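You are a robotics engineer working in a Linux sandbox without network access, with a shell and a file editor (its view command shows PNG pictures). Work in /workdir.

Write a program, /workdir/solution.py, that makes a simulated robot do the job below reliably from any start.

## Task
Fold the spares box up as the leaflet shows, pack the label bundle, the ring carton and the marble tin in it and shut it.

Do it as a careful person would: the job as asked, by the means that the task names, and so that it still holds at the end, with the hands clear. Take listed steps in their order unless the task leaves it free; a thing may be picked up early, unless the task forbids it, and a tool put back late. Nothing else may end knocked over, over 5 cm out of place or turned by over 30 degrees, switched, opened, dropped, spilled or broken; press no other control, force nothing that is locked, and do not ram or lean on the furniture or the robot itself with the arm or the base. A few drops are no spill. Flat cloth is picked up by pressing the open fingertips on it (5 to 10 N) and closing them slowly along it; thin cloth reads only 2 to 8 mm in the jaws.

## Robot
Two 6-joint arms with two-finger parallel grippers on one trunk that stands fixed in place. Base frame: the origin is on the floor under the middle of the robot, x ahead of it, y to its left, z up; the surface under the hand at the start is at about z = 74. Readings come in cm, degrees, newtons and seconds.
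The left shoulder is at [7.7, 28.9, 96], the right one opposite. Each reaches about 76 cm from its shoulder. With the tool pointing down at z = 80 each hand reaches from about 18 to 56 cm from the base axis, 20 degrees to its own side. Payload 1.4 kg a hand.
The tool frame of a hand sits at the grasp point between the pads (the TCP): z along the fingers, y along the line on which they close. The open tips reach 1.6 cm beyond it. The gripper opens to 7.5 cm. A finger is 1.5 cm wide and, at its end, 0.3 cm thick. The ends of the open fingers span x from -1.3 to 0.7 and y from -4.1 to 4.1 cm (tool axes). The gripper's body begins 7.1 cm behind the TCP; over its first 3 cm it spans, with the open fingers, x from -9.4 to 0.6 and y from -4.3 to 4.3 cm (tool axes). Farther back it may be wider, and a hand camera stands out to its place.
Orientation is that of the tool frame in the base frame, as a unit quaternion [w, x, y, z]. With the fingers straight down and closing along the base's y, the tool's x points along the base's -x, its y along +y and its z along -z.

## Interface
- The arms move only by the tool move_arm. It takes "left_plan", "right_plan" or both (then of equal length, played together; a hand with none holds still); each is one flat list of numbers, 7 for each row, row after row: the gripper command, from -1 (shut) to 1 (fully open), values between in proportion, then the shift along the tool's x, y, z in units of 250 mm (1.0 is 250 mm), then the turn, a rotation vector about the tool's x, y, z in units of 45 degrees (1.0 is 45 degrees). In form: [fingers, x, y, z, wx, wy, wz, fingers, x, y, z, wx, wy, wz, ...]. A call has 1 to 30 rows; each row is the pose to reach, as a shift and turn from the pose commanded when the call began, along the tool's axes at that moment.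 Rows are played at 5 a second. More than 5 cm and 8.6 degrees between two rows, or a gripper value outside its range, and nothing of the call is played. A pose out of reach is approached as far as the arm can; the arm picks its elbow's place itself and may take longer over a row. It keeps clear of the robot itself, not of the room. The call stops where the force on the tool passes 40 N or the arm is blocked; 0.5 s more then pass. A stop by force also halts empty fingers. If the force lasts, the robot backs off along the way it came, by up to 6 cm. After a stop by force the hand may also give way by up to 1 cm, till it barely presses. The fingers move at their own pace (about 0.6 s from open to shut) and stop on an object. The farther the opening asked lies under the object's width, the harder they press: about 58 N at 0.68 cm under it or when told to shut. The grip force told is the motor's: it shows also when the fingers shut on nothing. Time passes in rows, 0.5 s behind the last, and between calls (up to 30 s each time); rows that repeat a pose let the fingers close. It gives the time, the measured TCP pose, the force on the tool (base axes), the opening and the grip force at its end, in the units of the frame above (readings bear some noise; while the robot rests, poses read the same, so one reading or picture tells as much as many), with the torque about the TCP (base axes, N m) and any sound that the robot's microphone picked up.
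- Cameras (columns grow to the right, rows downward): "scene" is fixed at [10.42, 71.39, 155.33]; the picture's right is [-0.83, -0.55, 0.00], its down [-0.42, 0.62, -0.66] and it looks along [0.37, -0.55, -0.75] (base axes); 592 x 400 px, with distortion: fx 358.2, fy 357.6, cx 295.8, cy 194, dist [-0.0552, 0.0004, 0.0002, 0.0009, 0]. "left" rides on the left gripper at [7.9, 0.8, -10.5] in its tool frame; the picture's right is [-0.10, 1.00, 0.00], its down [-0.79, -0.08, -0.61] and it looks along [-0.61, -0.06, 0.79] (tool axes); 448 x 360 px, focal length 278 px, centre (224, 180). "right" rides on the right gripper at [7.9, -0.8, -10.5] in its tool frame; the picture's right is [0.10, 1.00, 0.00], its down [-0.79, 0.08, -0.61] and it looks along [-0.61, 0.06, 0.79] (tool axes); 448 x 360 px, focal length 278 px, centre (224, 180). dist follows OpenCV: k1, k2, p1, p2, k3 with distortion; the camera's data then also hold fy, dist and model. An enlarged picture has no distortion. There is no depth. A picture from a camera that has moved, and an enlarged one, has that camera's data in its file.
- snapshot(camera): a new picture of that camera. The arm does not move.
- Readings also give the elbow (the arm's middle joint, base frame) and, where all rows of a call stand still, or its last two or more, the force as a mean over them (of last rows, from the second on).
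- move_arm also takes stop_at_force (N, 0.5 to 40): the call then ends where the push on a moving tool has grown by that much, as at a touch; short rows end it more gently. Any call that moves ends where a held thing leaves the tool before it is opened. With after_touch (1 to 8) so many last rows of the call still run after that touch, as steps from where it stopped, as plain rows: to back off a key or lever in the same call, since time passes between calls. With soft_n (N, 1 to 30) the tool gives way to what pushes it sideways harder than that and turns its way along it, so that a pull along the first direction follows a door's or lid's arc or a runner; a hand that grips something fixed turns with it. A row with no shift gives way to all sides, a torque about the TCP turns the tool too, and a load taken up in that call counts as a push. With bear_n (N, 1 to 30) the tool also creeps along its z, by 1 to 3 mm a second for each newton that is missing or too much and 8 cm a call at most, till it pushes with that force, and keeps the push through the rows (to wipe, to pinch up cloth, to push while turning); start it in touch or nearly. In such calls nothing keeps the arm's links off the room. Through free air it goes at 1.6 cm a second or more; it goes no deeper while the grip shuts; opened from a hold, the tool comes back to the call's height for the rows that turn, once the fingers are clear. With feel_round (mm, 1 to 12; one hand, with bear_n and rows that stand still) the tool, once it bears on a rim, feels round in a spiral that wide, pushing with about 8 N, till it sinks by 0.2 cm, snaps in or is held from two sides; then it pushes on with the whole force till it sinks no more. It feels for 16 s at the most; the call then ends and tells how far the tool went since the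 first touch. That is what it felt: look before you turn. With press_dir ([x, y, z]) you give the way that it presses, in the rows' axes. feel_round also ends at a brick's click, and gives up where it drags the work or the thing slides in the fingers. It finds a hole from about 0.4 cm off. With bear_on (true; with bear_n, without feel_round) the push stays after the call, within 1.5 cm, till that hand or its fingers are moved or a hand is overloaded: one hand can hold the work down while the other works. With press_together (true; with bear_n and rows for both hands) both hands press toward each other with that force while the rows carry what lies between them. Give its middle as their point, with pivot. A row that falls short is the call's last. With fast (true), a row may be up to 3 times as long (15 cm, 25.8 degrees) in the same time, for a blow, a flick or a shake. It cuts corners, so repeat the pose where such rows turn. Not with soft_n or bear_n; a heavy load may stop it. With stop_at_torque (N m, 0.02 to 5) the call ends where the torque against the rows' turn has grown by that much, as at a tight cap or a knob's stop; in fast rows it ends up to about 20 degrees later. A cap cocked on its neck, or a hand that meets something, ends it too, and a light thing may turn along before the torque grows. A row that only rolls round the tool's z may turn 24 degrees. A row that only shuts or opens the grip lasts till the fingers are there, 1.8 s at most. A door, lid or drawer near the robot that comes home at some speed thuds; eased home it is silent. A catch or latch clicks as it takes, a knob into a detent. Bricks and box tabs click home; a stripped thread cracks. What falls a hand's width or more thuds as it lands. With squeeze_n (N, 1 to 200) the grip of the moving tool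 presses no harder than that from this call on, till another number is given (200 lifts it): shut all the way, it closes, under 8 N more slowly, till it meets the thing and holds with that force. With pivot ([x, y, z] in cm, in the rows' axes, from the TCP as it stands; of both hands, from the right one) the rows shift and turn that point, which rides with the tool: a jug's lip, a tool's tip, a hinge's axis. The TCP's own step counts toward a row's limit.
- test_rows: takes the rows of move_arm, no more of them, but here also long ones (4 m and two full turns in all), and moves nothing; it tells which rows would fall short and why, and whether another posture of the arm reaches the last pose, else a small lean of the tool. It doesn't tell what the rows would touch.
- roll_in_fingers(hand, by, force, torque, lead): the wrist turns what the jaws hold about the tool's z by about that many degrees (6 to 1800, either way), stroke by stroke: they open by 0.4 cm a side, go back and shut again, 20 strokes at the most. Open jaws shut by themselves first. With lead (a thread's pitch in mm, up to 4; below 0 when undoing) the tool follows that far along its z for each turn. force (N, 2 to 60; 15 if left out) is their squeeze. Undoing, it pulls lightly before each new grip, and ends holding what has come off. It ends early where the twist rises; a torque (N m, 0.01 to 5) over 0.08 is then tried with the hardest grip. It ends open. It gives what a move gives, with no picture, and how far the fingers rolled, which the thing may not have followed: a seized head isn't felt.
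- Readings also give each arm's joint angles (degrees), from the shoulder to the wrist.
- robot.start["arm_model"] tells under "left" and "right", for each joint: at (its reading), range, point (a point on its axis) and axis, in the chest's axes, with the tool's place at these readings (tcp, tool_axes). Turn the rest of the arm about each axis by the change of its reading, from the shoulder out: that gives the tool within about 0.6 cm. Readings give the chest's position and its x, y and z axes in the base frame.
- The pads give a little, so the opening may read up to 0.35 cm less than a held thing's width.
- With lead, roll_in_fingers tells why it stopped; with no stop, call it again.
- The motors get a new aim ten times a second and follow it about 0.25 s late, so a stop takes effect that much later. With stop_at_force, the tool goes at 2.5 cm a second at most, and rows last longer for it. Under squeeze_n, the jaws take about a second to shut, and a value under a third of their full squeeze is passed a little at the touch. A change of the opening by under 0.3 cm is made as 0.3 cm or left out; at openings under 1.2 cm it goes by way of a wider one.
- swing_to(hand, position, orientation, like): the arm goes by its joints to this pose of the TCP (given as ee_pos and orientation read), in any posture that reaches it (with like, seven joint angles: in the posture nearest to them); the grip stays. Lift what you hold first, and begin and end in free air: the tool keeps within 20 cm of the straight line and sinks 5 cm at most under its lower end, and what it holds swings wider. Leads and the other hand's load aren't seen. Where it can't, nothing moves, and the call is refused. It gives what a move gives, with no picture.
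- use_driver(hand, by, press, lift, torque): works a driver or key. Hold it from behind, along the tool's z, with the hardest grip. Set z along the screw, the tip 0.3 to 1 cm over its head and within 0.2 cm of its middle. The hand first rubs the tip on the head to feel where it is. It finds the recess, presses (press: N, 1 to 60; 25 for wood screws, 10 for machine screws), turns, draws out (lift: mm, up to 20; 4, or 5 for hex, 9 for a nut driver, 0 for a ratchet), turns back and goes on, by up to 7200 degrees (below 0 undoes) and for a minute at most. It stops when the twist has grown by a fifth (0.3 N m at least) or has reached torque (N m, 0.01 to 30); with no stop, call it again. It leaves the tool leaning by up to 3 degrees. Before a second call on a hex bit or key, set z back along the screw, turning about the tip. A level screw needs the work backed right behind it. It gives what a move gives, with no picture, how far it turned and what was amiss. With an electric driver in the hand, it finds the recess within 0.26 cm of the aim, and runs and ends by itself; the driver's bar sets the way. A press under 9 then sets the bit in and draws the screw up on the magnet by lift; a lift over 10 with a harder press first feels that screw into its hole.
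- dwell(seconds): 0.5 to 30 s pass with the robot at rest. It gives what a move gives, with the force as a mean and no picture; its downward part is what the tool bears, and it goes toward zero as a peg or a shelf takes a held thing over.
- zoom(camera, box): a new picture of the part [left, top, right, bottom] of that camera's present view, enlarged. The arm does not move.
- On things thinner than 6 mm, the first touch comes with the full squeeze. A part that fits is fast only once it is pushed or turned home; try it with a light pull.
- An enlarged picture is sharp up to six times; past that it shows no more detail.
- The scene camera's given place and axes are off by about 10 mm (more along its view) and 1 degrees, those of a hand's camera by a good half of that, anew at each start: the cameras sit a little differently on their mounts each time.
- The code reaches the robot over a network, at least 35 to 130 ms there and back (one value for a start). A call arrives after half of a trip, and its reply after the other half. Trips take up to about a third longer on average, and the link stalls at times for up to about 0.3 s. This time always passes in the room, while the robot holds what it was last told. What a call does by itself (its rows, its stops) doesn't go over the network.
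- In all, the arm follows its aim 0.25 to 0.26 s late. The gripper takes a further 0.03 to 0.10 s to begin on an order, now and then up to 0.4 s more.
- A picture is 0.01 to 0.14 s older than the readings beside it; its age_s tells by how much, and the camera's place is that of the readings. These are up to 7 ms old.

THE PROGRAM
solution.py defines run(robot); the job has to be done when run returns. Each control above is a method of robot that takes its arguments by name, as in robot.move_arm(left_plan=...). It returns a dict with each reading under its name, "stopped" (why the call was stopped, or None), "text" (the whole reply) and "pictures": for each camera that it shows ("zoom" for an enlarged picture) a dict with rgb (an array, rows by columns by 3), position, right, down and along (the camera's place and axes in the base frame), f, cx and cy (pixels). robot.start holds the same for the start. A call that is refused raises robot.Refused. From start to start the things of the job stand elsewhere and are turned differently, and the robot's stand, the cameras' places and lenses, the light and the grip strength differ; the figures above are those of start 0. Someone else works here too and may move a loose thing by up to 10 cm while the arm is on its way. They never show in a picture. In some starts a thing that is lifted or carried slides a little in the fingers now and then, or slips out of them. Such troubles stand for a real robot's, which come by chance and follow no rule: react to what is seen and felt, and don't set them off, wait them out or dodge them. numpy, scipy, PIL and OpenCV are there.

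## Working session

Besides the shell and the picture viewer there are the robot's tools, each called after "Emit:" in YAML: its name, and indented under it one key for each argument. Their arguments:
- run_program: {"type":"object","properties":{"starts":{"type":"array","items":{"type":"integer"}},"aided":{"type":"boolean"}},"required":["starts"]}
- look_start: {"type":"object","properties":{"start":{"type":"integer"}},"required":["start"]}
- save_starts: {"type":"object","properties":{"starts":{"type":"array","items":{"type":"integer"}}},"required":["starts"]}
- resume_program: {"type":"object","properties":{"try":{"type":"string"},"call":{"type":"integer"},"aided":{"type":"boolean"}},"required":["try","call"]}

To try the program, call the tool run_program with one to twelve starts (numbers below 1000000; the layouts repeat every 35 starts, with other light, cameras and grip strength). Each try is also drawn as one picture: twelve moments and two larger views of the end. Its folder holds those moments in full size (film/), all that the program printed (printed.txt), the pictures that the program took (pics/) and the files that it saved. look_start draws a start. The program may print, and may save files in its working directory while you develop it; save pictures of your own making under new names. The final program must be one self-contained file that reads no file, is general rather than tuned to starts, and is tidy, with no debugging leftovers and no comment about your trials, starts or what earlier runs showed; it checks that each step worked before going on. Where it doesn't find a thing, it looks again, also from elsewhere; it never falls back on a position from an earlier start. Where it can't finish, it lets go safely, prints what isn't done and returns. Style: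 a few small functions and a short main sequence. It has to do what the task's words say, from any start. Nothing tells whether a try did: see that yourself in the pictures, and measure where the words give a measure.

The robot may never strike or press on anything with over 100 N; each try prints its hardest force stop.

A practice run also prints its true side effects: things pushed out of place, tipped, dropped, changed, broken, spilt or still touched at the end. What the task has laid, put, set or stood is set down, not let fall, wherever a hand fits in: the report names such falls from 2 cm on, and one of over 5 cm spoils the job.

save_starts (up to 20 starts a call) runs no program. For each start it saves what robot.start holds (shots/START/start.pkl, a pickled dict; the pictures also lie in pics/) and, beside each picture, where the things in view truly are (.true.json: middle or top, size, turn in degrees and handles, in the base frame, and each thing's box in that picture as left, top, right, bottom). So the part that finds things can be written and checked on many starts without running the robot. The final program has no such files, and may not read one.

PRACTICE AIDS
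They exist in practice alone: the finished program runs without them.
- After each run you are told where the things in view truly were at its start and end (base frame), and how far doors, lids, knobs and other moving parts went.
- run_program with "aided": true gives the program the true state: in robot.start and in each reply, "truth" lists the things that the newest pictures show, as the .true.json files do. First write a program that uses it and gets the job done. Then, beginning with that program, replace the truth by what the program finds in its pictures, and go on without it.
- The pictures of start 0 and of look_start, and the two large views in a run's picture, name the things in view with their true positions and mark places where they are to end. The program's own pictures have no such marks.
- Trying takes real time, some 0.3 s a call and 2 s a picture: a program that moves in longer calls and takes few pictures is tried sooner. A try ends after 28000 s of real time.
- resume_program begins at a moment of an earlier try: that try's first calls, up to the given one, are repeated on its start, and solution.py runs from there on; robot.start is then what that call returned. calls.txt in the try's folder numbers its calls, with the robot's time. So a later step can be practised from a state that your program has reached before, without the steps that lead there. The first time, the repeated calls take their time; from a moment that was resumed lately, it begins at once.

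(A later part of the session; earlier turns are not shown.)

View /workdir/runs/136_start33/film.png

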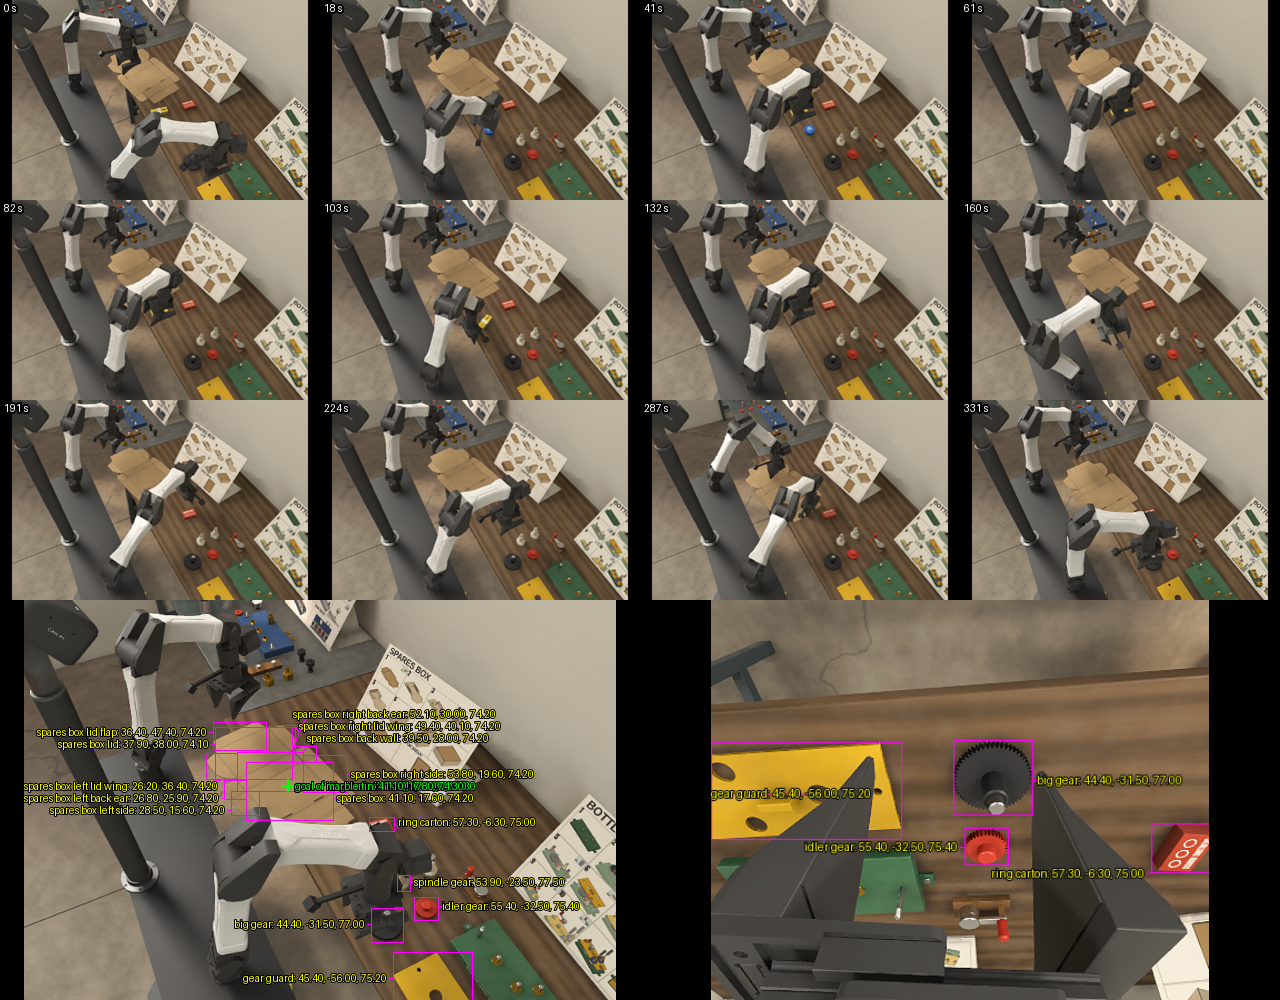

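View /workdir/runs/136_start48/film.png

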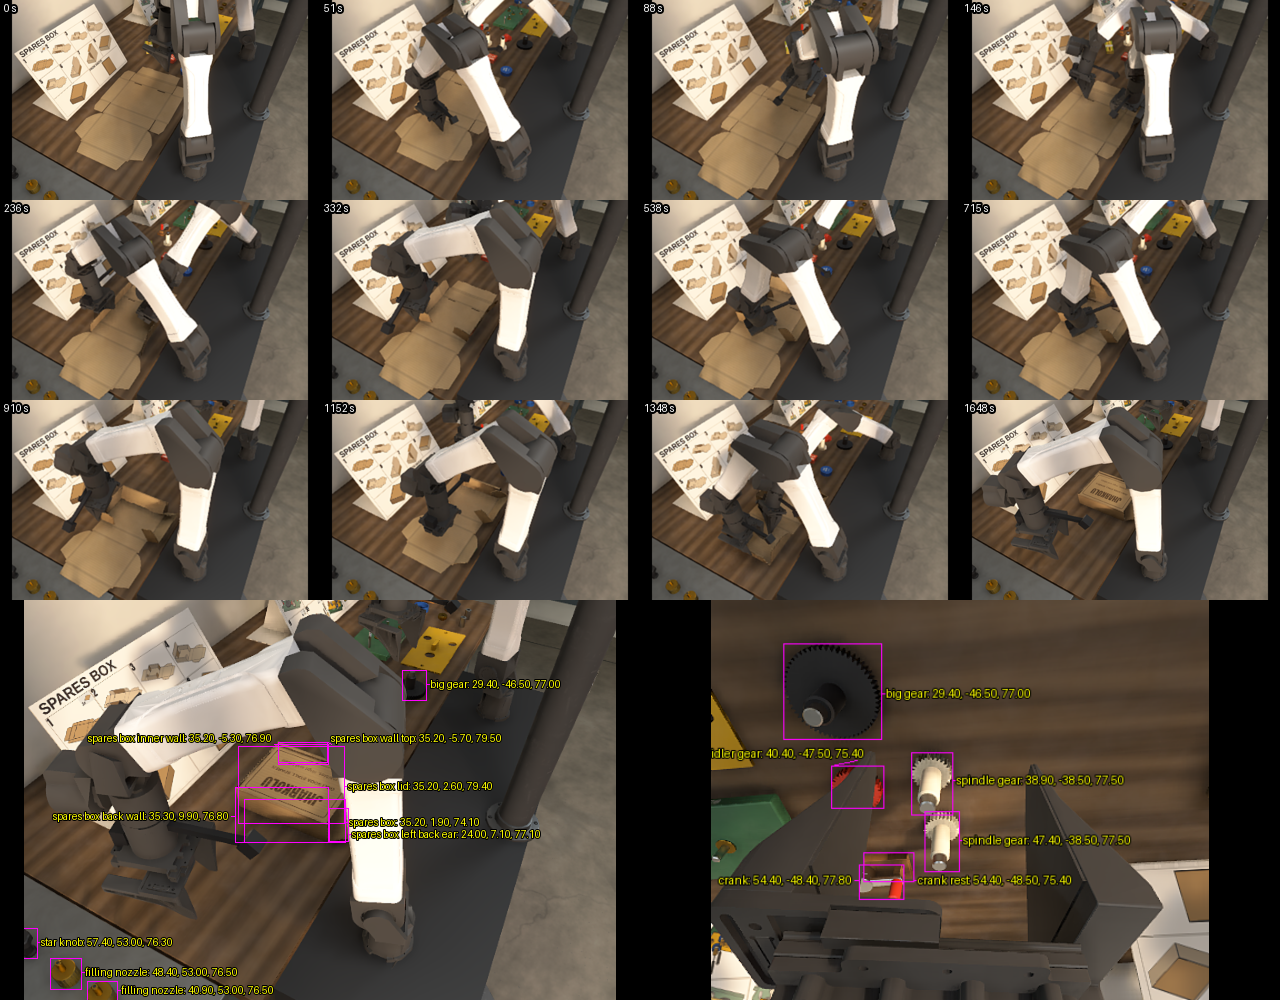

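```bash
cd /workdir; cat parts/5_fold.py
```

```text
# ---------------------------------------------------------------- folding

EASING = np.linspace(0, 1, 25) ** 1.3


def slope(angle):
    """The direction (inward, up) of a panel that is folded by this angle."""
    return np.array([-np.cos(np.radians(angle)), np.sin(np.radians(angle))])


def bent_by(bench, *names):
    return sum(bench.angles.get(name, 0) for name in names)


def hinge_frame(bench, name, along):
    """A frame on the table under a flat panel's hinge: x away from the panel, y along the hinge."""
    panel = PANELS[name]
    axis = np.array([*panel.axis, 0.0])
    return bench.box @ Frame(np.column_stack([np.cross(axis, UP), axis, UP]), (*panel.hinge, 0) + along * axis)


def aside(bench, arm, goal):
    """A waypoint like goal, but on the arm's own side of the box, out of the other hand's way."""
    x, y, z = goal.tool.t
    y = max(y, bench.box.t[1] + 14) if arm.side == "left" else min(y, bench.box.t[1] - 17)
    place = np.array([np.clip(x, 30, 44), y, max(z, TABLE + 11)])
    swing = bearing(place - SHOULDER[arm.side]) - bearing(goal.tool.t - SHOULDER[arm.side])
    return Way(Frame(turn(swing * UP) @ goal.tool.R, place), goal.width, np.zeros(3), 3)


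def come_in(bench, arm, *route, **options):
    bench.move(arm, aside(bench, arm, route[0]), *route, **options)


def let_go(bench, *arms, height=7.5):
    """Ease the hands' push, take them straight up to a height over the table, and then aside; one that holds the box down goes last."""
    routes = {}
    for arm in arms:
        if arm.goal.width < min(arm.width - 0.1, 1):
            bench.release(arm)
        here, goal = arm.tool, arm.goal
        above = Way(Frame(t=max(0, TABLE + height - arm.tip()[2]) * UP) @ here, goal.width, np.zeros(3), 1.5)
        route = [*[Way(here, goal.width, goal.push * share, 1) for share in (0.6, 0.3, 0)], above, aside(bench, arm, above)]
        routes[arm] = [goal] * 4 + route if goal.push[2] < -9 and len(arms) > 1 else route
    count = max(map(len, routes.values()))
    bench.move_both({arm: (route + route[-1:] * 4)[:count] for arm, route in routes.items()}, in_step=True)


def hold_down(bench, arm, spot, roll, force, width=5.0, lean=0, toward=None, brace=(0, 0)):
    """Press the card to the table at a spot (box frame) with the fingertips, and stay so."""
    point, roll = bench.box((*spot, CARD)[:3]), bench.box.yaw + roll
    R = reaching(arm, point, roll, roll + 180 if toward is None else bench.box.yaw + toward, lean)
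    come_in(bench, arm, way(point + 9 * UP, R, width), way(point + 2 * UP, R, width), way(point, R, width, push=-3 * UP, step=0.7),
            *[way(point, R, width, push=bench.box.R @ (*brace, -force) * share) for share in (0.5, 0.75, 1, 1)])


class Lever:
    """The rear finger of an open hand at work on a panel, placed by its distance from the hinge and its height."""

    def __init__(self, bench, arm, name, along, length, roll, effort, grip, depth=0.0):
        self.bench, self.arm, self.hinge, self.flat = bench, arm, hinge_frame(bench, name, along), bent_by(bench, name) < 9
        self.length, self.roll, self.effort, self.grip, self.depth = length, roll, effort, grip, depth
        self.finger, self.lean = -np.sign(roll), 8

    def at(self, u, z, forward=0, up=0, step=1.0, width=OPEN, lean=0):
        R = self.hinge.R @ pointing(self.roll, self.lean + lean)
        return way(self.hinge(u, 0, z), R, width, self.finger, self.hinge.R @ (forward, 0, up), step)

    def tip(self):
        return self.hinge.inv(self.arm.tip(self.finger))[::2]

    def move(self, *route):
        self.bench.move(self.arm, *route)

    def meet_edge(self, gap):
        """Set the fingertip down, below the panel if that overhangs, and push its pad against the edge; tells whether that resists."""
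        at, length = self.at, self.length
        self.move(at(-gap - length, 1.3), *[at(-gap - length, -self.depth, 0, -3, 0.5)] * 2)
        u, z = self.tip()
        floor, press, self.lean = (z, -2, 8) if z > -0.85 else (-1.1, 0, 14)
        for forward in (6, 8, 9):
            self.move(*[at(u + 0.5, floor, forward * share, press) for share in (0.5, 1, 1)])
            u = self.tip()[0]
            if u > -0.7 - length:
                break
        if u > 1.6 - length:
            return False
        self.move(*[at(u, floor - 0.3, self.grip * share, 1.5 * press) for share in (0.6, 0.9, 0.9)])
        return True

    def pry(self):
        """Lift the flat panel by the friction of the pad on its edge; gives the height to which it held."""
        at, length, grip, lift, angle = self.at, self.length, self.grip, 0.6 * self.effort, 0
        u, z = self.tip()
        shift = u + length

        def on_edge(angle):
            c, s, up = np.cos(np.radians(angle)), np.sin(np.radians(angle)), np.interp(angle, (0, 2, 12), (-1.5, 1, lift))
            return at(shift - length * c, z + length * s, grip * c + up * s, up * c - 0.7 * grip * s)

        for stage in np.split(42 * EASING, (13, 19)):
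            self.move(*map(on_edge, stage))
            u, rise = self.tip() - (0, z)
            if np.hypot(min(u - shift, 0), rise) < length - 1.1 or u - shift > 1.5 - length * np.cos(np.radians(stage[-1])):
                self.move(at(u - 1, 4.5))
                self.withdraw()
                break
            angle = np.degrees(np.arcsin(np.clip(rise / length, 0, 0.9)))
            shift, lift = u + length * np.cos(np.radians(angle)), lift + np.clip(0.15 * (stage[-1] - angle), -1, 1)
        self.hinge, self.lean = self.hinge @ Frame(t=(np.clip(shift - 0.3, -1.5, 1.5), 0, 0)), 8
        return length * np.sin(np.radians(angle))

    def withdraw(self):
        self.move(self.at(-1.2 - self.length, 0.6 * self.tip()[1]))

    def behind(self, angle, force, step=0.8):
        """The waypoint at which the finger, from behind the panel, holds it at this angle."""
        c, s, late = np.cos(np.radians(angle)), np.sin(np.radians(angle)), np.clip((angle - 45) / 40, 0, 1)
        edge = np.array([-self.length * c, max(self.length * s - 1.3, 0.1)])
        face = (self.length - 1.1) * np.array([-c, s]) + (-0.15 * s, CARD / 2 - 0.15 * c)
        along = np.interp(angle, (25, 60, 85, 120, 160), (5, 0, 0, -0.4 * force, 0))
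        return self.at(*(edge + late * (face - edge)), force * s + along * c, force * c - along * s / 2, step,
                       np.interp(angle, (45, 85, 140, 170), (OPEN, 3, 3, 2)), np.interp(angle, (85, 160), (0, 14)))

    def angle(self):
        u, z = self.tip()
        return np.degrees(np.arctan2(z - CARD / 2, -u))

    def loosen(self, gaps):
        """Pry the panel up, if it is still flat, till its edge stays off the table; each try begins one of the gaps behind it."""
        if self.flat:
            come_in(self.bench, self.arm, self.at(2 - self.length, 7.5, step=2.5, width=3), self.at(1 - self.length, 3.5, step=2, width=5))
            for gap in gaps:
                if not self.meet_edge(gap) or self.pry() > 2.1:
                    break
            self.withdraw()
        else:
            come_in(self.bench, self.arm, self.at(-0.9 - self.length, 9, step=2.5), self.at(-0.9 - self.length, 2, step=1.5))
        return self

    def fold(self, end):
        """Fold the loosened panel to the angle end, hold it there, and let it spring back."""
        force, done = self.effort, min(88, end - 15)
        angles = [angle for angle in (6, 9, 12, 15, 19, 24, 30, 37, 45, 52, 60, 67, 74, 81) if angle < done]
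        self.move(self.at(-0.9 - self.length, 0.1), *[self.behind(angle, force * min(1, angle / 60)) for angle in (*angles, done, done)])
        for attempt in range(8):
            lag = done - self.angle()
            force, goal = min(force + np.clip(0.2 * lag, -2, 2), 11), min(end, done + np.clip(32 - 1.5 * lag, 0, 30))
            self.move(*[self.behind(angle, force) for angle in (*np.linspace(done, goal, 4)[1:], goal)])
            if done == end:
                break
            done = goal
        self.bench.wait(1)
        self.move(*[self.behind(end * (0.55 + 0.45 * share), 0.5 * force * share, 1.2) for share in np.linspace(1, 0, 6)])


def side_lever(bench, name):
    return Lever(bench, bench.left, name, -2.3 if name[1] < 0 else -3, 5.3, 90, 5.3, 11)


def fold_side(bench, name, end):
    holding, gaps = {-1: (((8, -6.3), 190, 18, 0, 35, 80, (-6, 0)), (1.1, 0.5, 1.9)),
                     1: (((-4.5, 1), 275, 18, 0, 30, 50, (3, 0)), (1.1, 1.9, 0.6))}[name[1]]
    hold_down(bench, bench.right, *holding)
    side_lever(bench, name).loosen(gaps).fold(end)
    let_go(bench, bench.left, bench.right)


def ear_ways(s, e, angle):
    """The directions (box frame) along an ear at this angle, and in which it swings on."""
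    c, n = np.cos(np.radians(angle)), np.sin(np.radians(angle))
    return np.array([-s * n, e * c, 0]), np.array([-s * c, -e * n, 0])


def fold_back_ear(bench, name, end):
    """Sweep a back ear round with the outer fingertip, pushing low so that its side stays upright."""
    s = name[1]

    def at(angle, rise=0.0, gap=0.0, step=0.8):
        along, ahead = ear_ways(s, 1, angle)
        lean, z, width = (np.interp(angle, (0, 50, 120), values) for values in ((3, 6, 20), (1.3, 1.4, 1.8), (5.5, 3.5, 3)))
        R = pointing(268, lean, bearing(ahead))
        point = (s * 10.15, 7.57, z + rise) + 4.3 * along - (CARD / 2 + gap) * ahead - R @ (0.6, -0.25 * s * (angle > 90), 0)
        return way(bench.box(point), bench.box.R @ R, width, -s, 1.5 * bench.box.R @ ahead * (gap == 0), step)

    hold_down(bench, bench.right, (2, -16), 180, 10)
    swing_ear(bench, bench.left, at, bench.angles.get(name, 0), end)


FINGER = np.array([(x, y, -h) for h, back, thick in ((0, -0.7, 0.25), (1.5, -2.3, 0.5)) for x in (0.6, back) for y in (0, thick)])


def fold_front_ear(bench, name, end):
    """Sweep a front ear round with the inner finger and pinch it toward its side, which the back ear props up."""
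    s = name[1]
    R = reaching(bench.right, bench.box(s * 9, -4, 4), bench.box.yaw + 270, bench.box.yaw + (65 if s > 0 else 90), 10, 15)
    offsets = FINGER * (1, s, 1) @ R.T @ bench.box.R

    def at(angle, rise=0.0, gap=0.0, step=0.8):
        along, ahead = ear_ways(s, -1, angle)
        reach = np.interp(angle, (0, 90, 140), (5.0, 4.2, 4.2))
        point = (s * 10.15, -7.57, 3.5 + 0.7 * rise) + reach * along - (np.max(offsets @ ahead) + CARD / 2 + gap) * ahead
        play = np.interp(angle, (80, 125), (2.2, CARD / 2)) if gap else np.interp(angle, (95, 130), (3.0, CARD / 2))
        width = np.clip(10.15 - s * point[0] + play, 2.0, OPEN)
        return way(bench.box(point), R, width, s, 2 * bench.box.R @ ahead * (gap == 0 and angle < 110), step)

    hold_down(bench, bench.left, (-2, 15), 190, 10)
    swing_ear(bench, bench.right, at, bench.angles.get(name, 0), end)


def swing_ear(bench, arm, at, start, end):
    """Take an ear well past square, as it springs back, along the waypoints that at gives for its angles."""
    start = min(start, 0)
    come_in(bench, arm, at(start, 6.5, 2, 2.5), at(start, gap=2, step=1.5), *map(at, np.linspace(start, 45, 5)))
    bench.move(arm, *map(at, (60, 75, 90, 90)))
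    bench.move(arm, *map(at, np.linspace(102, end, 5)), at(end), at(end))
    bench.wait(1)
    bench.move(arm, *[at(angle, gap=0.1, step=1.2) for angle in np.linspace(end, 70, 5)], at(70, 6.5, 0.3, 1.5))
    let_go(bench, bench.left, bench.right, height=9)


def arch_rim(bench):
    """Lift the flat inner wall's edge into an arch till the first crease, at the arch's crown, gives."""
    def lifting(rise, extra=0):
        return lever.at(u + rise ** 2 / 22, z + rise, lever.grip + extra, np.interp(rise, (0, 0.4, 2.3, 3.3), (-1.5, 0.7, 0.1, -0.6)))

    lever = Lever(bench, bench.right, "front", 2, 11.2, 90, 3.4, 13)
    come_in(bench, bench.right, lever.at(-11, 7.5, step=2.5))
    if lever.meet_edge(1.3):
        u, z = lever.tip()
        lever.move(*map(lifting, 4.2 * EASING), lifting(4.2), lifting(4.2))
        if lever.tip()[0] < u + 1.7:
            lever.move(*[lifting(4.5, 2)] * 5)
    u, z = lever.tip()
    lever.move(lever.at(u - 0.5, z), lever.at(u - 2, 7.5, step=1.5))


class Front:
    """The right hand at work on the front wall and its rolled rim; places are (inward, up) from the wall's hinge."""

    def __init__(self, bench, cant):
        self.bench, self.arm, self.cant, self.hinge = bench, bench.right, cant, hinge_frame(bench, "front", 2)

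    def at(self, place, lean, width, finger=0, push=(0, 0), step=0.8):
        R = self.hinge.R @ turn((0, -lean, 0)) @ pointing(90, self.cant, -90)
        return way(self.hinge(place[0], 0, place[1]), R, width, finger, self.hinge.R @ (push[0], 0, push[1]), step)

    def move(self, *route, **options):
        self.bench.move(self.arm, *route, **options)

    @staticmethod
    def on_inner(front, top, inner, length):
        return (0, CARD / 2) + 5.33 * slope(front) + 0.69 * slope(front + top) + length * slope(front + top + inner)

    def pinch_rim(self, front, total):
        """Stand the inner wall up from these angles with the outer finger, till it lies along the pad, and shut the fingers on it."""
        def lifting(total, force=0, back=0, width=OPEN, step=0.6):
            u, z = self.on_inner(front, total - front, 0, 5.2) - np.interp(total, (29, 66), (2.0, 3.3)) * slope(66)
            return self.at((u - back, max(z, 0.6)), 24, width, -1, (force, 0), step)

        total = min(total, 66)
        start = lifting(total, 0, 2.2, step=1.5)
        self.move(start._replace(tool=Frame(t=7 * UP) @ start.tool, step=2.5), start)
        self.move(*[lifting(angle, 4 + 0.1 * (66 - angle)) for angle in (*np.linspace(total, 66, 5), 66)])
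        self.move(*[lifting(66, 3, 0, width) for width in (5, 2.5, 0)])
        self.bench.grip(self.arm, 200)

    def crease_walls(self):
        """With the pinched inner wall, fold the wall's top past square and then the wall up, and let both spring back."""
        def holding(front, top, push=(0, 0), width=0):
            return self.at(self.on_inner(front, top, 0, 1.9), 90 - front - top, width, 0, push)

        self.move(*[holding(0, top, (4, -5)) for top in (70, 85, 100, 113, 113, 113)])
        self.bench.wait(1)
        self.move(*[holding(front, 108 - front / 6 - front, 4.5 * slope(front + 90)) for front in (10, 25, 40, 54, 54, 54)])
        self.move(holding(42, 54, 2 * slope(132)), holding(30, 60), *[holding(30, 60, width=OPEN)] * 4)

    def wall_angle(self):
        u, z = self.hinge.inv(self.arm.tip(-1))[::2]
        return np.degrees(np.arctan2(z - CARD / 2, -u - 0.15))

    def stand_wall(self):
        """Push the wall upright with the outer finger, while the inner one passes over the inner wall."""
        def standing(front, lean, width, force):
            return self.at((0, CARD / 2) + 4.3 * slope(front) - 0.15 * slope(front + 90), lean, width, -1, force * slope(front + 90))

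        rest, across = [bent_by(self.bench, name) for name in ("front", "top", "inner")], slope(155)
        rim = 5.5 * slope(rest[0])
        rim -= np.clip((OPEN - (self.on_inner(*rest, 5.5) - rim) @ across) / 2, 0.5, 1.5) * across
        come_in(self.bench, self.arm, self.at(rim + 7.5 * slope(65), 25, OPEN, -1, step=2), self.at(rim - slope(65), 25, OPEN, -1, step=1.5))
        force, stages = 5.5, [(front, 20 + 0.34 * front) for front in (35, 50, 65, 78, 78) if front > rest[0] - 10]
        self.move(*[standing(front, lean, OPEN, force * front / 88) for front, lean in stages])
        force += np.clip(0.12 * (79 - self.wall_angle()), -2.5, 1.5)
        for attempt in range(4):
            self.move(*[standing(88, 50, OPEN, force)] * 3)
            if self.wall_angle() > 86:
                break
            force += min(0.3 * (90 - self.wall_angle()), 2.5)
        self.move(*[standing(88, 50, width, force) for width in (6.8, 6.1, 6.1)], squeeze_n=200)
        return force

    def roll(self):
        """Take the inner wall down over the ears with the inner finger, while the outer one keeps the wall upright."""
        def rolling(total):
            inner, strain = max(total - 180, 8), np.clip((total - rest) / 33, 0, 1)
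            tip = self.on_inner(88, total - 88 - inner, inner, 3.8) - 0.15 * slope(total + 90)
            span = tip - (-0.4, np.interp(total, (180, 215, 245, 270), (3.8, 2.5, 1.8, 1.5)))
            push = strain * np.interp(total, (180, 190, 215, 260), (5.5, 8, 8, 3)) * slope(np.interp(total, (230, 270), (270, 300)))
            return self.at(tip, bearing(span), np.linalg.norm(span), 1, push + (0.85 * (1 - strain) * need, 0))

        need, rest = self.stand_wall(), 88 + bent_by(self.bench, "top", "inner")
        for stage in ((150, 160, 170), (180, 184), (174, 165), (180, 190, 197), (205, 215), (225, 235), (247, 260)):
            self.bench.work({self.arm: list(map(rolling, (*stage, stage[-1])))})
            if self.arm.width > self.arm.goal.width + 0.8 or self.arm.tip()[2] > self.arm.goal.tool(0, 0, TIP)[2] + 1.8:
                raise Stuck("the inner wall has caught on something")

    def seat_tabs(self):
        """Squeeze the two walls together at their feet, which brings the tabs over their slots, and rock them in."""
        self.bench.work({self.arm: [self.at((1.1, 0.2), 0, 2.9, push=(0, -3))] * 3})
        for lean, squeeze in ((0, 200), (-4, 30), (-4, 14)):
            self.move(*[self.at((0.35, 0.6), lean, 0)] * 6, squeeze_n=squeeze)
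        self.move(*[self.at((0.35, 0.8), 0, 2)] * 3, *[self.at((0, 0.8), 0, OPEN)] * 4, squeeze_n=200)
        self.bench.work({self.arm: [self.at((0, 11), 0, OPEN)]})


def hold_floor(bench):
    hold_down(bench, bench.left, (-2.5, 1.5), 230, 16, 0, 25, 285, (0, -3))


def crease_front(bench):
    front, total = Front(bench, 20), bent_by(bench, "front", "top", "inner")
    hold_floor(bench)
    if total < 14:
        arch_rim(bench)
    else:
        come_in(bench, bench.right, front.at((-9, 12), 24, OPEN, step=2.5))
    front.pinch_rim(bent_by(bench, "front"), max(total, 25))
    front.crease_walls()
    let_go(bench, bench.left, bench.right, height=11)


def roll_front(bench):
    front = Front(bench, 12)
    if bent_by(bench, "front") < 78:
        hold_floor(bench)
        front.roll()
    else:
        press_rim(bench)
        if bench.clicks >= 2:
            return
        come_in(bench, bench.right, front.at((1.1, 8), 0, 5, step=2), front.at((1.1, 1), 0, 5))
    front.seat_tabs()
    let_go(bench, bench.left, bench.right, height=9)


def press_rim(bench):
    """Press the front wall's rim down, so that the tabs go right home."""
    rim, R = bench.box(0, -7.4, 5.7), bench.box.R @ pointing(90)
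    park(bench, bench.right)
    come_in(bench, bench.left, way(rim + 3 * UP, R, 5), way(rim + 0.8 * UP, R, 5, step=0.7))
    for forces in ((5, 10, 16, 22), (25, 28), (31, 34)):
        if forces[0] < 28 or bench.clicks < 2:
            bench.move(bench.left, *[way(rim, R, 5, push=-force * UP) for force in np.repeat(forces, 3)])
    let_go(bench, bench.left, height=10)
```

```bash
cd /workdir; cat parts/3_ctl.py parts/4z_survey.py
```

```text
# ---------------------------------------------------------------- moving the arms

OPEN = 7.5
TIP = 1.6
MOST_GIVE = 11.8
STIFFNESS = np.array([80.0, 80.0, 80.0, 12.0, 10.0, 10.0])
FLAW_SPREAD = np.array([2, 2, 2, 3.5, 3, 3] + [0.7] * 3 + [0.6] * 3 + [1.2, 1.2, 0.5, 0.4])
Way = namedtuple("Way", "tool width push step", defaults=[np.zeros(3), 1.0])


def way(point, R, width=OPEN, finger=0, push=(0, 0, 0), step=2.5):
    """A waypoint with a fingertip (finger -1 or 1 along the tool's y; 0 for their middle) at a point.

    There the hand is to push with the given force; it gets there in rows of step cm.
    """
    return Way(Frame(R, point - R @ (0, finger * width / 2, TIP)), width, np.asarray(push, float), step)


def pose_in(reply, side):
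    w, x, y, z = reply[side + "_orientation"]
    return Frame(Rotation.from_quat([x, y, z, w]).as_matrix(), reply[side + "_ee_pos"])


def outreach(joints):
    return (UPPER_ARM * np.sin(np.radians(joints[1])) + FOREARM * np.sin(np.radians(joints[1] + joints[2] - CRANK))) / 40


def bent(joints, flaws):
    """How far the true joint angles lie from their readings."""
    return flaws[:6] + np.eye(6)[1] * (0.9 + flaws[15]) * outreach(joints)


def true_tool(side, joints, flaws):
    return Frame(t=flaws[12:15]) @ chain(side, joints + bent(joints, flaws))[0]


class Arm:
    """One arm: its readings, its commanded pose and the flaws that set the true hand apart from the readings.

    The flaws are six joint offsets, the camera's shift and turn on its mount, the arm's shift and its sag.
    """

    def __init__(self, side, start):
        self.side, self.flaws, self.slack = side, np.zeros(len(FLAW_SPREAD)), np.zeros(6)
        self.mount = pose_in(start, side).inv @ stated_camera(start["pictures"][side])
        self.read(start)
        self.restart()

    def read(self, reply):
        self.joints = joints_for(self.side, pose_in(reply, self.side))
        self.width, self.force = reply[self.side + "_gripper_width"], np.array(reply[self.side + "_force"])
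        self.holding = reply[self.side + "_grasp_force"] > 2.5 and self.width > 0.12

    def restart(self):
        """Take the present pose as the commanded one."""
        self.command = chain(self.side, self.joints)[0]
        self.goal = Way(self.tool, self.width, np.zeros(3), 1.0)

    @property
    def tool(self):
        return true_tool(self.side, self.joints, self.flaws)

    @property
    def camera(self):
        return self.tool @ nudged(self.mount, self.flaws[6:12])

    def tip(self, finger=0):
        return self.tool(0, finger * self.width / 2, TIP)

    def joints_at(self, tool):
        """The joints' readings when the hand truly is at this tool frame."""
        joints = joints_for(self.side, Frame(t=-self.flaws[12:15]) @ tool)
        return joints - bent(joints, self.flaws)

    def crowding(self, tool):
        """By how much the robot would keep the hand from this tool frame, for fear of its chest."""
        read = chain(self.side, self.joints_at(tool))[0]
        return clear_of_chest(read).t[0] - read.t[0]

    def unwound(self, route):
        """The route with a waypoint halfway through each big turn, so that the wrist goes the way round that it can."""
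        ways = []
        for start, goal in zip([self.goal, *route], route):
            if np.linalg.norm(turned(start.tool.R.T @ goal.tool.R)) > 100:
                halfway = chain(self.side, (joints_for(self.side, start.tool) + joints_for(self.side, goal.tool)) / 2)[0]
                ways.append(goal._replace(tool=Frame(halfway.R, (start.tool.t + goal.tool.t) / 2)))
            ways.append(goal)
        return ways

    def counts(self, route):
        """The number of rows for each leg of a route."""
        legs = [(start.tool.inv @ goal.tool, goal.step) for start, goal in zip([self.goal, *route], route)]
        return [int(max(np.linalg.norm(leg.t), np.linalg.norm(turned(leg.R)) / 2.7) / step) + 1 for leg, step in legs]

    def rows(self, route, counts):
        """Commanded poses that lead along the route, with the joints' friction and give allowed for."""
        rows, reached = [(self.command, self.goal.width)], self.joints
        for goal, count in zip(route, counts):
            start, self.goal = self.goal, goal
            for share in np.arange(1, count + 1) / count:
                joints = self.joints_at(start.tool.toward(goal.tool, share))
                self.slack, reached = np.clip(self.slack + (joints - reached) / 0.2, -1, 1), joints
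                tool, axes, points = chain(self.side, joints)
                torques = np.cross(axes, tool(0, 0, TIP) - points) @ (start.push + share * (goal.push - start.push)) / 100
                friction = np.array([0.25, 0.3 + 1.1 * outreach(joints), 0.75, 0.8, 0.8, 0.9])
                give = np.degrees(torques / STIFFNESS)
                give *= MOST_GIVE / max(MOST_GIVE, *abs(give), np.linalg.norm(chain(self.side, joints + give)[0].t - tool.t))
                aim = joints + self.slack * friction + give
                aim, last = clear_of_chest(chain(self.side, np.clip(aim, LOWEST + 1, HIGHEST - 1))[0]), rows[-1][0]
                parts = int(max(np.linalg.norm(aim.t - last.t) / 4.9, np.linalg.norm(turned(last.R.T @ aim.R)) / 8.5)) + 1
                rows += [(last.toward(aim, k / parts), start.width + share * (goal.width - start.width))
                         for k in range(1, parts + 1)]
        return rows[1:]

    def plan(self, rows):
        numbers = []
        for pose, width in rows:
            step = self.command.inv @ pose
            numbers += [np.clip(2 * width / OPEN - 1, -1, 1), *step.t / 25, *turned(step.R) / 45]
        self.command = rows[-1][0]
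        return [float(number) for number in numbers]


class Bench:
    """The robot, with what is known of the box: its place and its hinge angles."""

    def __init__(self, robot):
        self.robot, self.box, self.angles, self.locked, self.clicks, self.stopped = robot, None, {}, (), 0, None
        self.left, self.right = Arm("left", robot.start), Arm("right", robot.start)

    def take(self, reply):
        for arm in (self.left, self.right):
            arm.read(reply)
        self.clicks += reply["text"].count("click")
        return reply

    def move(self, arm, *route, **options):
        return self.move_both({arm: arm.unwound(route)}, **options)

    def move_both(self, routes, in_step=False, **options):
        counts = {arm: arm.counts(route) for arm, route in routes.items()}
        rows = {arm: arm.rows(route, np.max(list(counts.values()), 0) if in_step else counts[arm])
                for arm, route in routes.items()}
        count = max(map(len, rows.values()))
        for first in range(0, count, 30):
            plans = {arm.side + "_plan": arm.plan((own + own[-1:] * count)[first:min(first + 30, count)])
                     for arm, own in rows.items()}
            reply = self.take(self.robot.move_arm(**plans, **options))
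            if reply["stopped"] or "short by" in reply["text"]:
                for arm in (self.left, self.right):
                    arm.restart()
                self.stopped = reply["stopped"] or ("the arms would meet" if "other arm" in reply["text"] else "a pose was out of reach")
                raise Stuck(self.stopped)

    def work(self, routes):
        """Move the hands in step with card between their fingers; if the card gives way and so ends the call, go on."""
        goals = {arm: [routes.get(arm, [arm.goal])[-1]] * 3 for arm in (self.left, self.right)}
        for attempt in (routes, goals, goals):
            try:
                return self.move_both(attempt, in_step=True)
            except Stuck as why:
                if "held thing" not in str(why):
                    raise
        raise Stuck("the card keeps leaving the fingers")

    def grip(self, arm, squeeze):
        """Shut the fingers with this force, and wait till they have met something or each other."""
        for attempt in range(4):
            self.move(arm, *[arm.goal._replace(width=0)] * 6, squeeze_n=squeeze)
            if arm.holding or arm.width < 0.12:
                break

    def release(self, arm, by=2.5):
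        self.move(arm, *[Way(arm.tool, min(arm.width + by, OPEN))] * 4)

    def lift_clear(self, arm, aside):
        """Open a hand that may hold something, and take it up and by so much toward its own side."""
        if 0.12 < arm.width < OPEN - 0.3:
            with suppress(Stuck):
                self.release(arm, OPEN)
        shift = (0, aside * np.sign(SHOULDER[arm.side][1]), max(TABLE + 12 - arm.tip()[2], 0))
        with suppress(Stuck):
            self.move(arm, Way(Frame(t=shift) @ arm.tool, arm.width, step=1.2 + aside / 2))

    def recover(self):
        """After a stop the robot's aim is known only roughly: lift the hands, a shut one last, and give it a new one."""
        if self.stopped:
            arms = sorted((self.left, self.right), key=lambda arm: -arm.width)
            for aside in (0, 4, 7):
                if self.stopped:
                    self.stopped = None
                    for arm in arms:
                        self.lift_clear(arm, aside)
            for arm in arms:
                arm.restart()
                x, y, z, w = Rotation.from_matrix(arm.command.R).as_quat()
                with suppress(self.robot.Refused):
                    self.take(self.robot.swing_to(hand=arm.side, position=arm.command.t.tolist(), orientation=[w, x, y, z]))

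    def wait(self, seconds):
        return self.take(self.robot.dwell(seconds=seconds))

    def picture(self, camera):
        return self.robot.snapshot(camera=camera)["pictures"][camera]

    def look(self, arm):
        """A picture from a hand's camera, with that camera's true frame and the part that the hand leaves clear."""
        picture = self.picture(arm.side)
        return dict(picture, camera=arm.camera, clear=past_fingers(picture, arm.tool.inv @ arm.camera, arm.width))


# ---------------------------------------------------------------- measuring the half-folded box

class View:
    """A hand's picture as maps of how clear its edges are and which way they run, blurred more and less."""

    def __init__(self, picture):
        rgb = blurred(picture["rgb"], 0.9)
        paper = (rgb[..., 2] > 0.86 * rgb[..., 1]) & (rgb[..., 1] > 1.3 * np.median(rgb[..., 1]))
        usable = picture["clear"] * (1 - 0.7 * cv2.dilate(np.float32(paper), np.ones((9, 9))))
        down, across = np.gradient(np.log(rgb + 12), axis=(0, 1))
        doubled = ((across + 1j * down) ** 2).mean(-1)
        doubled /= abs(doubled) + 0.03 ** 2
        layers = np.float32(np.dstack([doubled.real, doubled.imag]))
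        self.picture, self.camera, self.change = picture, picture["camera"], np.zeros(6)
        self.maps = {blur: np.dstack([gain * (blurred(layers * usable[..., None], blur) - blurred(layers * usable[..., None], blur + 5)), usable])
                     for blur, gain in ((FINE, 1.6), (COARSE, 4.0))}

    def expected_edges(self, box, angles, frames, blur):
        """Short pieces (from, to; box frame) of the edges that this view should show, weighted so that no line counts twice."""
        camera, bends = box.inv @ self.camera, np.array([angles.get(name, 0) for name in PANELS])
        ends = np.array([place_points(frames, EDGE_PANEL, EDGE_POINT + k * np.cross(UP, EDGE_NORMAL)) for k in (0, 0.5)])
        weights = np.where(EDGE_BEYOND < 0, 1, np.interp(bends[EDGE_PANEL], (15, 45), (0, 1)))
        at, ahead = np.complex64(pixels(self.picture, camera.inv(ends)) @ (1, 1j))
        shown = (weights > 0) & (abs(at - (224 + 135j)) < 270) & (card_depth(frames, camera.t, ends[0], -0.1) > 0.993)
        at, run, weights = at[shown], (ahead - at)[shown] + 1e-6, np.float32(weights[shown])
        apart = (at[:, None] - at) / run
        crowd = np.maximum(1 - abs(apart.real), 0) * np.maximum(1 - abs(apart.imag * run) / (2 * blur + 3.5), 0) @ weights
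        return ends[0, shown], ends[1, shown], weights / np.maximum(crowd, 1)

    def support(self, edges, R, t, blur):
        """How many pixels of these edges the picture shows, for each place (R, t) of the box."""
        R, t = self.camera.R.T @ R, self.camera.inv(t)
        at, ahead = (pixels(self.picture, part @ R.swapaxes(-1, -2) + t[:, None]) for part in edges[:2])
        run, seen = (ahead - at) @ (1, 1j) + 1e-6, sample(self.maps[blur], at)
        return (-(seen[..., :2] @ (1, 1j) * run.conj() / run).real - 0.13 * seen[..., 2]) * abs(run) @ edges[2]


FINE, COARSE = 1.2, 4
SQUARE = np.mgrid[-4:5, -4:5].reshape(2, -1).T / 4
RANGES = {"side": (-6, 97), "ear": (-45, 110), "wing": (-6, 112)}
HINGE_PAIRS = (("front", "top"), ("top", "inner"), ("back", "lid"))


def possible(angles):
    return all(np.clip(angle, *RANGES.get(name[0], (-6, 99))) == angle for name, angle in angles.items())


class Fit:
    """A guess at the box's place and hinge angles, to be improved against views of it."""

    def __init__(self, pictures, box, angles):
        self.views, self.box, self.angles, self.first = [View(picture) for picture in pictures], box, angles, angles

    def score(self, angles, blur, places=None):
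        frames, places = folded(angles), places or (self.box.R[None], self.box.t[None])
        doubt = 0.8 * sum(min(abs(angle - self.first.get(name, 0)), 25) for name, angle in angles.items())
        return sum(view.support(view.expected_edges(self.box, angles, frames, blur), *places, blur) for view in self.views) - doubt

    def shift(self, reach, twist, count, blur):
        grid = np.stack(np.meshgrid(*[np.linspace(-1, 1, count)] * 2, np.linspace(-1, 1, count // 2 | 1)), -1).reshape(-1, 3)
        R, t = turn(np.outer(twist * grid[:, 2], UP)) @ self.box.R, self.box.t + grid * (reach, reach, 0)
        parts = np.array_split(np.arange(len(grid)), len(grid) // 2000 + 1)
        scores = np.concatenate([self.score(self.angles, blur, (R[part], t[part])) for part in parts])
        best = np.argmax(scores - 40 * (blur == COARSE) * np.linalg.norm(grid, axis=1))
        self.box = Frame(R[best], t[best])

    def aim(self, reach=1.2, blur=FINE):
        """Let each camera turn, circle the box and roll a little, as its place is known only roughly."""
        for view in self.views:
            stated, edges = view.picture["camera"], view.expected_edges(self.box, self.angles, folded(self.angles), blur)
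            (x, y, z, tilt, pan, roll), orbit = np.eye(6), np.degrees(1 / np.linalg.norm(stated.t - self.box(0, 5, 2)))
            for ways in ((tilt, pan), (0.7 * (x - orbit * pan), 0.7 * (y + orbit * tilt)), (0.6 * z, roll), (tilt / 2, pan / 2)):
                changes = view.change + reach * SQUARE @ ways
                R, t = stated.R @ turn(changes[:, 3:]), stated(changes[:, :3])
                back = view.camera.R @ R.swapaxes(1, 2)
                scores = view.support(edges, back @ self.box.R, np.einsum("nij,nj->ni", back, self.box.t - t) + view.camera.t, blur)
                best = np.argmax(scores - changes ** 2 @ (20, 20, 20, 6, 6, 6))
                view.change, view.camera = changes[best], Frame(R[best], t[best])

    def bend(self, blur, names, changes):
        """Try these changes of one hinge's angle, or pairs of changes of two."""
        guesses = [{**self.angles, **{name: self.angles.get(name, 0) + part for name, part in zip(names, np.ravel(change))}}
                   for change in changes]
        self.angles = max(filter(possible, guesses), key=lambda guess: self.score(guess, blur)[0], default=self.angles)

    def improve(self, worked, loose, reach):
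        self.shift(reach, min(2.5 * reach, 20), int(3.4 * reach) | 1, COARSE)
        self.shift(0.6, 2, 7, FINE)
        self.aim(2, COARSE)
        self.aim()
        pairs = [pair for pair in HINGE_PAIRS if pair[0] in worked and pair[1] in worked]
        for pair in pairs:
            self.bend(COARSE, pair, np.mgrid[-98:99:7, -99:100:11].reshape(2, -1).T)
        for name in worked:
            self.bend(COARSE, [name], np.arange(-120, 121, 4))
        for changes, blur in ((np.arange(-15, 16, 3), COARSE), (np.arange(-4, 5), FINE)):
            for name in loose:
                self.bend(blur, [name], changes)
            for pair in pairs:
                self.bend(blur, pair, np.outer(changes, (2, -2)))
            self.shift(0.45, 1, 7, FINE)
            self.aim()
        self.merit = self.score(self.angles, FINE)[0]
        return self


def measure_box(bench, pictures, expected):
    """Update the box's place and hinge angles; the hinges in expected have been worked on and may stand anyhow."""
    loose = [name for name in PANELS if name in expected or (abs(bench.angles.get(name, 0)) > 3 and name not in bench.locked)]
    fits = []
    for reach, twist, enough in ((4, 0, 500), (12, 0, 320), (12, 35, 450), (12, -35, 0)):
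        for guess in (expected, {})[:1 + bool(expected)]:
            fits.append(Fit(pictures, bench.box @ Frame(turn(twist * UP)), {**bench.angles, **guess}).improve(expected, loose, reach))
            fits[-1].merit += 15 * (guess is expected) - 2 * abs(twist)
        best = max(fits, key=lambda fit: fit.merit)
        if best.merit > enough:
            break
    if best.merit < 250:
        raise Stuck("the box isn't made out in the pictures")
    bench.box, bench.angles = best.box, best.angles
    return best


def look_down(bench, arm, y):
    """The waypoint from which a hand's camera looks down on the box, from beyond its own end."""
    point, s = bench.box(0, y, 17), 1 if arm.side == "left" else -1
    toward = bearing(bench.box(6, y - 10, 0) - point) if s > 0 else None
    return way(point, reaching(arm, point, bench.box.yaw + 180 - 80 * s, toward, 16), 0, step=3)


def survey(bench, expected={}):
    """Look at the box with both hands' cameras, and update its place and hinge angles."""
    views = {bench.left: 33 if bench.box.t[1] < 9 else 18, bench.right: -14}
    bench.move_both({arm: arm.unwound([look_down(bench, arm, y)]) for arm, y in views.items()})
    measure_box(bench, [bench.look(arm) for arm in views], expected)
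```

```bash
cd /workdir; cat parts/6_lid.py; ls runs/136_start33/pics | head -30; ls runs/136_start48/pics | wc -l
```

```text
# ---------------------------------------------------------------- the lid

def table_under_near_wing(bench):
    """Feel, beside the near wing, whether the table reaches so far."""
    point = bench.box(-12.4, 11, 0)
    R = reaching(bench.left, point, bench.box.yaw + 245)
    come_in(bench, bench.left, way(point + 9 * UP, R, 0), way(point + UP, R, 0), *[way(point - 1.5 * UP, R, 0, push=-2 * UP, step=0.6)] * 2)
    found = bench.left.tip()[2] > TABLE - 1.4
    let_go(bench, bench.left, height=9)
    return found


def loosen_wing(bench, s):
    """Hold a wing flat and tip the box up about its crease, so that the wing's edge stays off the table afterwards."""
    hinge, right = hinge_frame(bench, ("wing", s), 0), bench.right

    def at(angle, width=0, rise=0.0, step=1.2):
        box = hinge @ Frame(turn((0, -angle, 0))) @ hinge.inv @ bench.box
        return way(box(1 - 3 * s, -7.55, 2.8 + rise), box.R @ pointing(180, 13 + 19 * s), width, step=step)

    come_in(bench, right, at(0, 4, 6, 2.5), at(0, 4))
    hold_down(bench, bench.left, (s * 10.7 + 0.3, 22), 180 - 90 * s, 16, 0)
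    bench.grip(right, 200)
    bench.move(right, *map(at, (8, 16, 24, 32, 40, 44, 44, 44, 36, 28, 22)))
    let_go(bench, bench.left, height=12)
    bench.move(right, *map(at, (15, 8, 3, 0)))
    let_go(bench, right, height=9)


def fold_lid_panel(bench, name, end):
    """Fold a wing or the flap right over onto the lid, so that it springs back to a little past square."""
    holding, gaps, along, *working = {
        ("wing", -1): (((1, 19.5), 190, 15, 0, 38, 80, (-3, 1)), (1.1, 0.5, 1.9), 23, -90, 5.2, 10, 1.0),
        ("wing", 1): (((-3, 18), 280, 16, 0, 31, 68, (3, 1)), (1.3, 2.1, 0.8), -21, 90, 4.5, 9),
        "flap": (((-3, 19.5), 150, 16, 0, 35, 80, (0, 4)), (2.2, 1.7, 2.8), -3, -90, 4.2, 10)}[name]
    lever = Lever(bench, bench.left, name, along, 4.45, *working)
    bench.move(bench.left, lever.at(-3, 13, step=3, width=3))
    hold_down(bench, bench.right, *holding)
    lever.loosen(gaps).fold(end)
    let_go(bench, bench.left, bench.right, height=11)


def on_lid(angle, length):
    """A place (inward, up from the back wall's hinge) on the lid when it has swung by this angle; the wall goes first."""
    return (0, CARD / 2) + 5.29 * slope(min(angle, 90)) + length * slope(angle)


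def behind_lid(bench, angle, force=2.0, shift=(0, 0), step=1.2):
    """The waypoint at which the shut fingers hold the lid at this angle from outside."""
    hinge, stand_off = hinge_frame(bench, "back", 0), np.interp(angle, (20, 60, 90, 170), (3.0, 1.2, 0.3, CARD / 2))
    length = np.interp(angle, (20, 55, 90, 135, 150), (13.2, 12.2, 9.0, 9.0, 7.5))
    u, z = on_lid(angle, length) - stand_off * slope(angle + 90) + shift
    forward, up = force * slope(angle + 90)
    R = hinge.R @ pointing(-90, np.interp(angle, (60, 100, 150), (45, 32, 38)))
    return way(hinge(u, 0, z), R, 0, 0, hinge.R @ (forward, 0, up), step)


def on_flap(bench, angle, width=0.0, reach=2.3, step=1.2):
    """The waypoint at which the fingers pinch the folded flap when the lid has swung by this angle."""
    hinge, flap = hinge_frame(bench, "back", 0), angle + bench.angles["flap"]
    u, z = on_lid(angle, 14.73) + reach * slope(flap)
    return way(hinge(u, 0, z), hinge.R @ pointing(-90, 90 - flap), width, step=step)


def raise_lid(bench):
    """Lift the lid by its flap, then stand it and the back wall up from behind, and let them spring back."""
    left, start = bench.left, max(bench.angles.get("back", 0) + bench.angles.get("lid", 0), 0)
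    bench.move(left, on_flap(bench, start, 3.2, 9, 3))
    hold_down(bench, bench.right, (3, -1), 270, 16, 0, 28, 90, (0, 2))
    if start < 10:
        bench.move(left, on_flap(bench, start, 3.2))
        bench.grip(left, 30)
        bench.move(left, *[on_flap(bench, angle) for angle in (12, 24, 36, 48, 48, 36, 26, 20)])
        bench.move(left, *[on_flap(bench, 20, 3.5)] * 3, on_flap(bench, 20, 3.5, 7.5))
    bench.move(left, behind_lid(bench, 13, 0, (-8, 9), 2.5), behind_lid(bench, 13, 0, (-6, 0.5), 2), behind_lid(bench, 13, 0),
               *[behind_lid(bench, angle) for angle in (*range(20, 91, 10), 90)])
    bench.move(left, *[behind_lid(bench, angle, 0) for angle in (75, 60, 45)], behind_lid(bench, 45, 0, (-9, -1), 2), look_down(bench, left, 33))
    let_go(bench, bench.right)


def astride(bench, angle, flap, force=0.0, gap=0.0, shift=(0, 0), step=0.8):
    """The waypoint at which the right hand has one finger on the lid and the other on its flap, at these angles."""
    hinge, inward = hinge_frame(bench, "back", 0), slope(angle + flap + 90)
    tip = on_lid(angle, 14.73) + 3.0 * slope(angle + flap) - (CARD / 2 + gap) * inward + shift
    span = on_lid(angle, np.interp(flap, (55, 105), (12.5, 10.8))) - CARD / 2 * slope(angle + 90) + shift - tip
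    R = hinge.R @ turn((0, bearing(span * (-1, 1)), 0)) @ pointing(-90, 20, 90)
    forward, up = -force * slope(angle) - (0, 1.5 * (shift == (0, 0)))
    return way(hinge(tip[0], 0, tip[1]), R, np.linalg.norm(span), -1, hinge.R @ (forward, 0, up), step)


def backing(bench, force, shift=(0, 0), step=0.8):
    """The waypoint at which the left hand's shut fingers hold the back wall upright."""
    hinge = hinge_frame(bench, "back", 0)
    return way(hinge(shift[0] - 0.45, 0, 4.2 + shift[1]), hinge.R @ pointing(-90, 38), 0, 0, hinge.R @ (force, 0, -0.5 * force), step)


def pressing(bench, angle, force, step=0.8):
    hinge, (u, z) = hinge_frame(bench, "back", 0), on_lid(angle, 12.3) + (0, CARD / 2)
    return way(hinge(u, 0, z), hinge.R @ turn((0, 5, 0)) @ pointing(-90, 20, 90), 5.5, 1, -force * UP, step)


def shut_lid(bench):
    left, right = bench.left, bench.right
    hold_down(bench, right, (10.5, -3.2, 5.45), 180, 10, 0, 43, 90)
    bench.move(left, behind_lid(bench, 40, 0, (-5, 5), 3), behind_lid(bench, 40, 0, (-3, 0), 2),
               *[behind_lid(bench, angle) for angle in range(40, 101, 10)])
    bench.move(left, *[behind_lid(bench, angle) for angle in (110, 120, 130, 138)])
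    here = right.tool
    bench.move(right, Way(here, 0, np.zeros(3), 0.5), Way(Frame(t=bench.box.R @ (1, -3, 3)) @ here, 0, np.zeros(3), 1),
               Way(Frame(t=bench.box.R @ (0, -10, 8)) @ here, 0, np.zeros(3), 2))
    bench.move(left, *[behind_lid(bench, angle) for angle in (146, 152)])
    bench.move(right, astride(bench, 150, 50, 0, 1, (6, 1.5), 2), astride(bench, 150, 50, 0, 1, (1, 1.5), 1.5), astride(bench, 156, 50, 0, 0.3))
    bench.move(left, behind_lid(bench, 152, 0, (-1, 1.5)), backing(bench, 0, (-3, 4), 1.5), backing(bench, 0, (-3, 0.5), 1.5), backing(bench, 1))
    for angle, flap, force in ((156, 65, 2), (156, 80, 4), (157, 92, 5.5), (159, 104, 7), (163, 104, 7), (167, 102, 6)):
        bench.move_both({left: [backing(bench, force + 1)] * 2, right: [astride(bench, angle, flap, force)] * 2}, in_step=True)
    bench.move_both({left: [backing(bench, 3)] * 2, right: [astride(bench, 167, 90, 0, 0.5), pressing(bench, 168, 2)]}, in_step=True)
    for angle, force in ((173, 4), (178, 6), (181, 8), (182, 12)):
        bench.move_both({left: [backing(bench, 3)] * 2, right: [pressing(bench, angle, force)] * 2}, in_step=True)
    bench.move_both({left: [backing(bench, 0), backing(bench, 0, (-2, 0))], right: [pressing(bench, 182, 8)] * 2}, in_step=True)
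    bench.move(right, pressing(bench, 180, 0), pressing(bench, 172, 0))
    let_go(bench, left, right, height=14)
000_left.json
000_left.png
000_right.json
000_right.png
000_scene.json
000_scene.png
002_left.json
002_left.png
006_right.json
006_right.png
009_right.json
009_right.png
011_right.json
011_right.png
013_right.json
013_right.png
016_right.json
016_right.png
018_right.json
018_right.png
021_right.json
021_right.png
023_right.json
023_right.png
027_right.json
027_right.png
029_right.json
029_right.png
032_right.json
032_right.png
244
```

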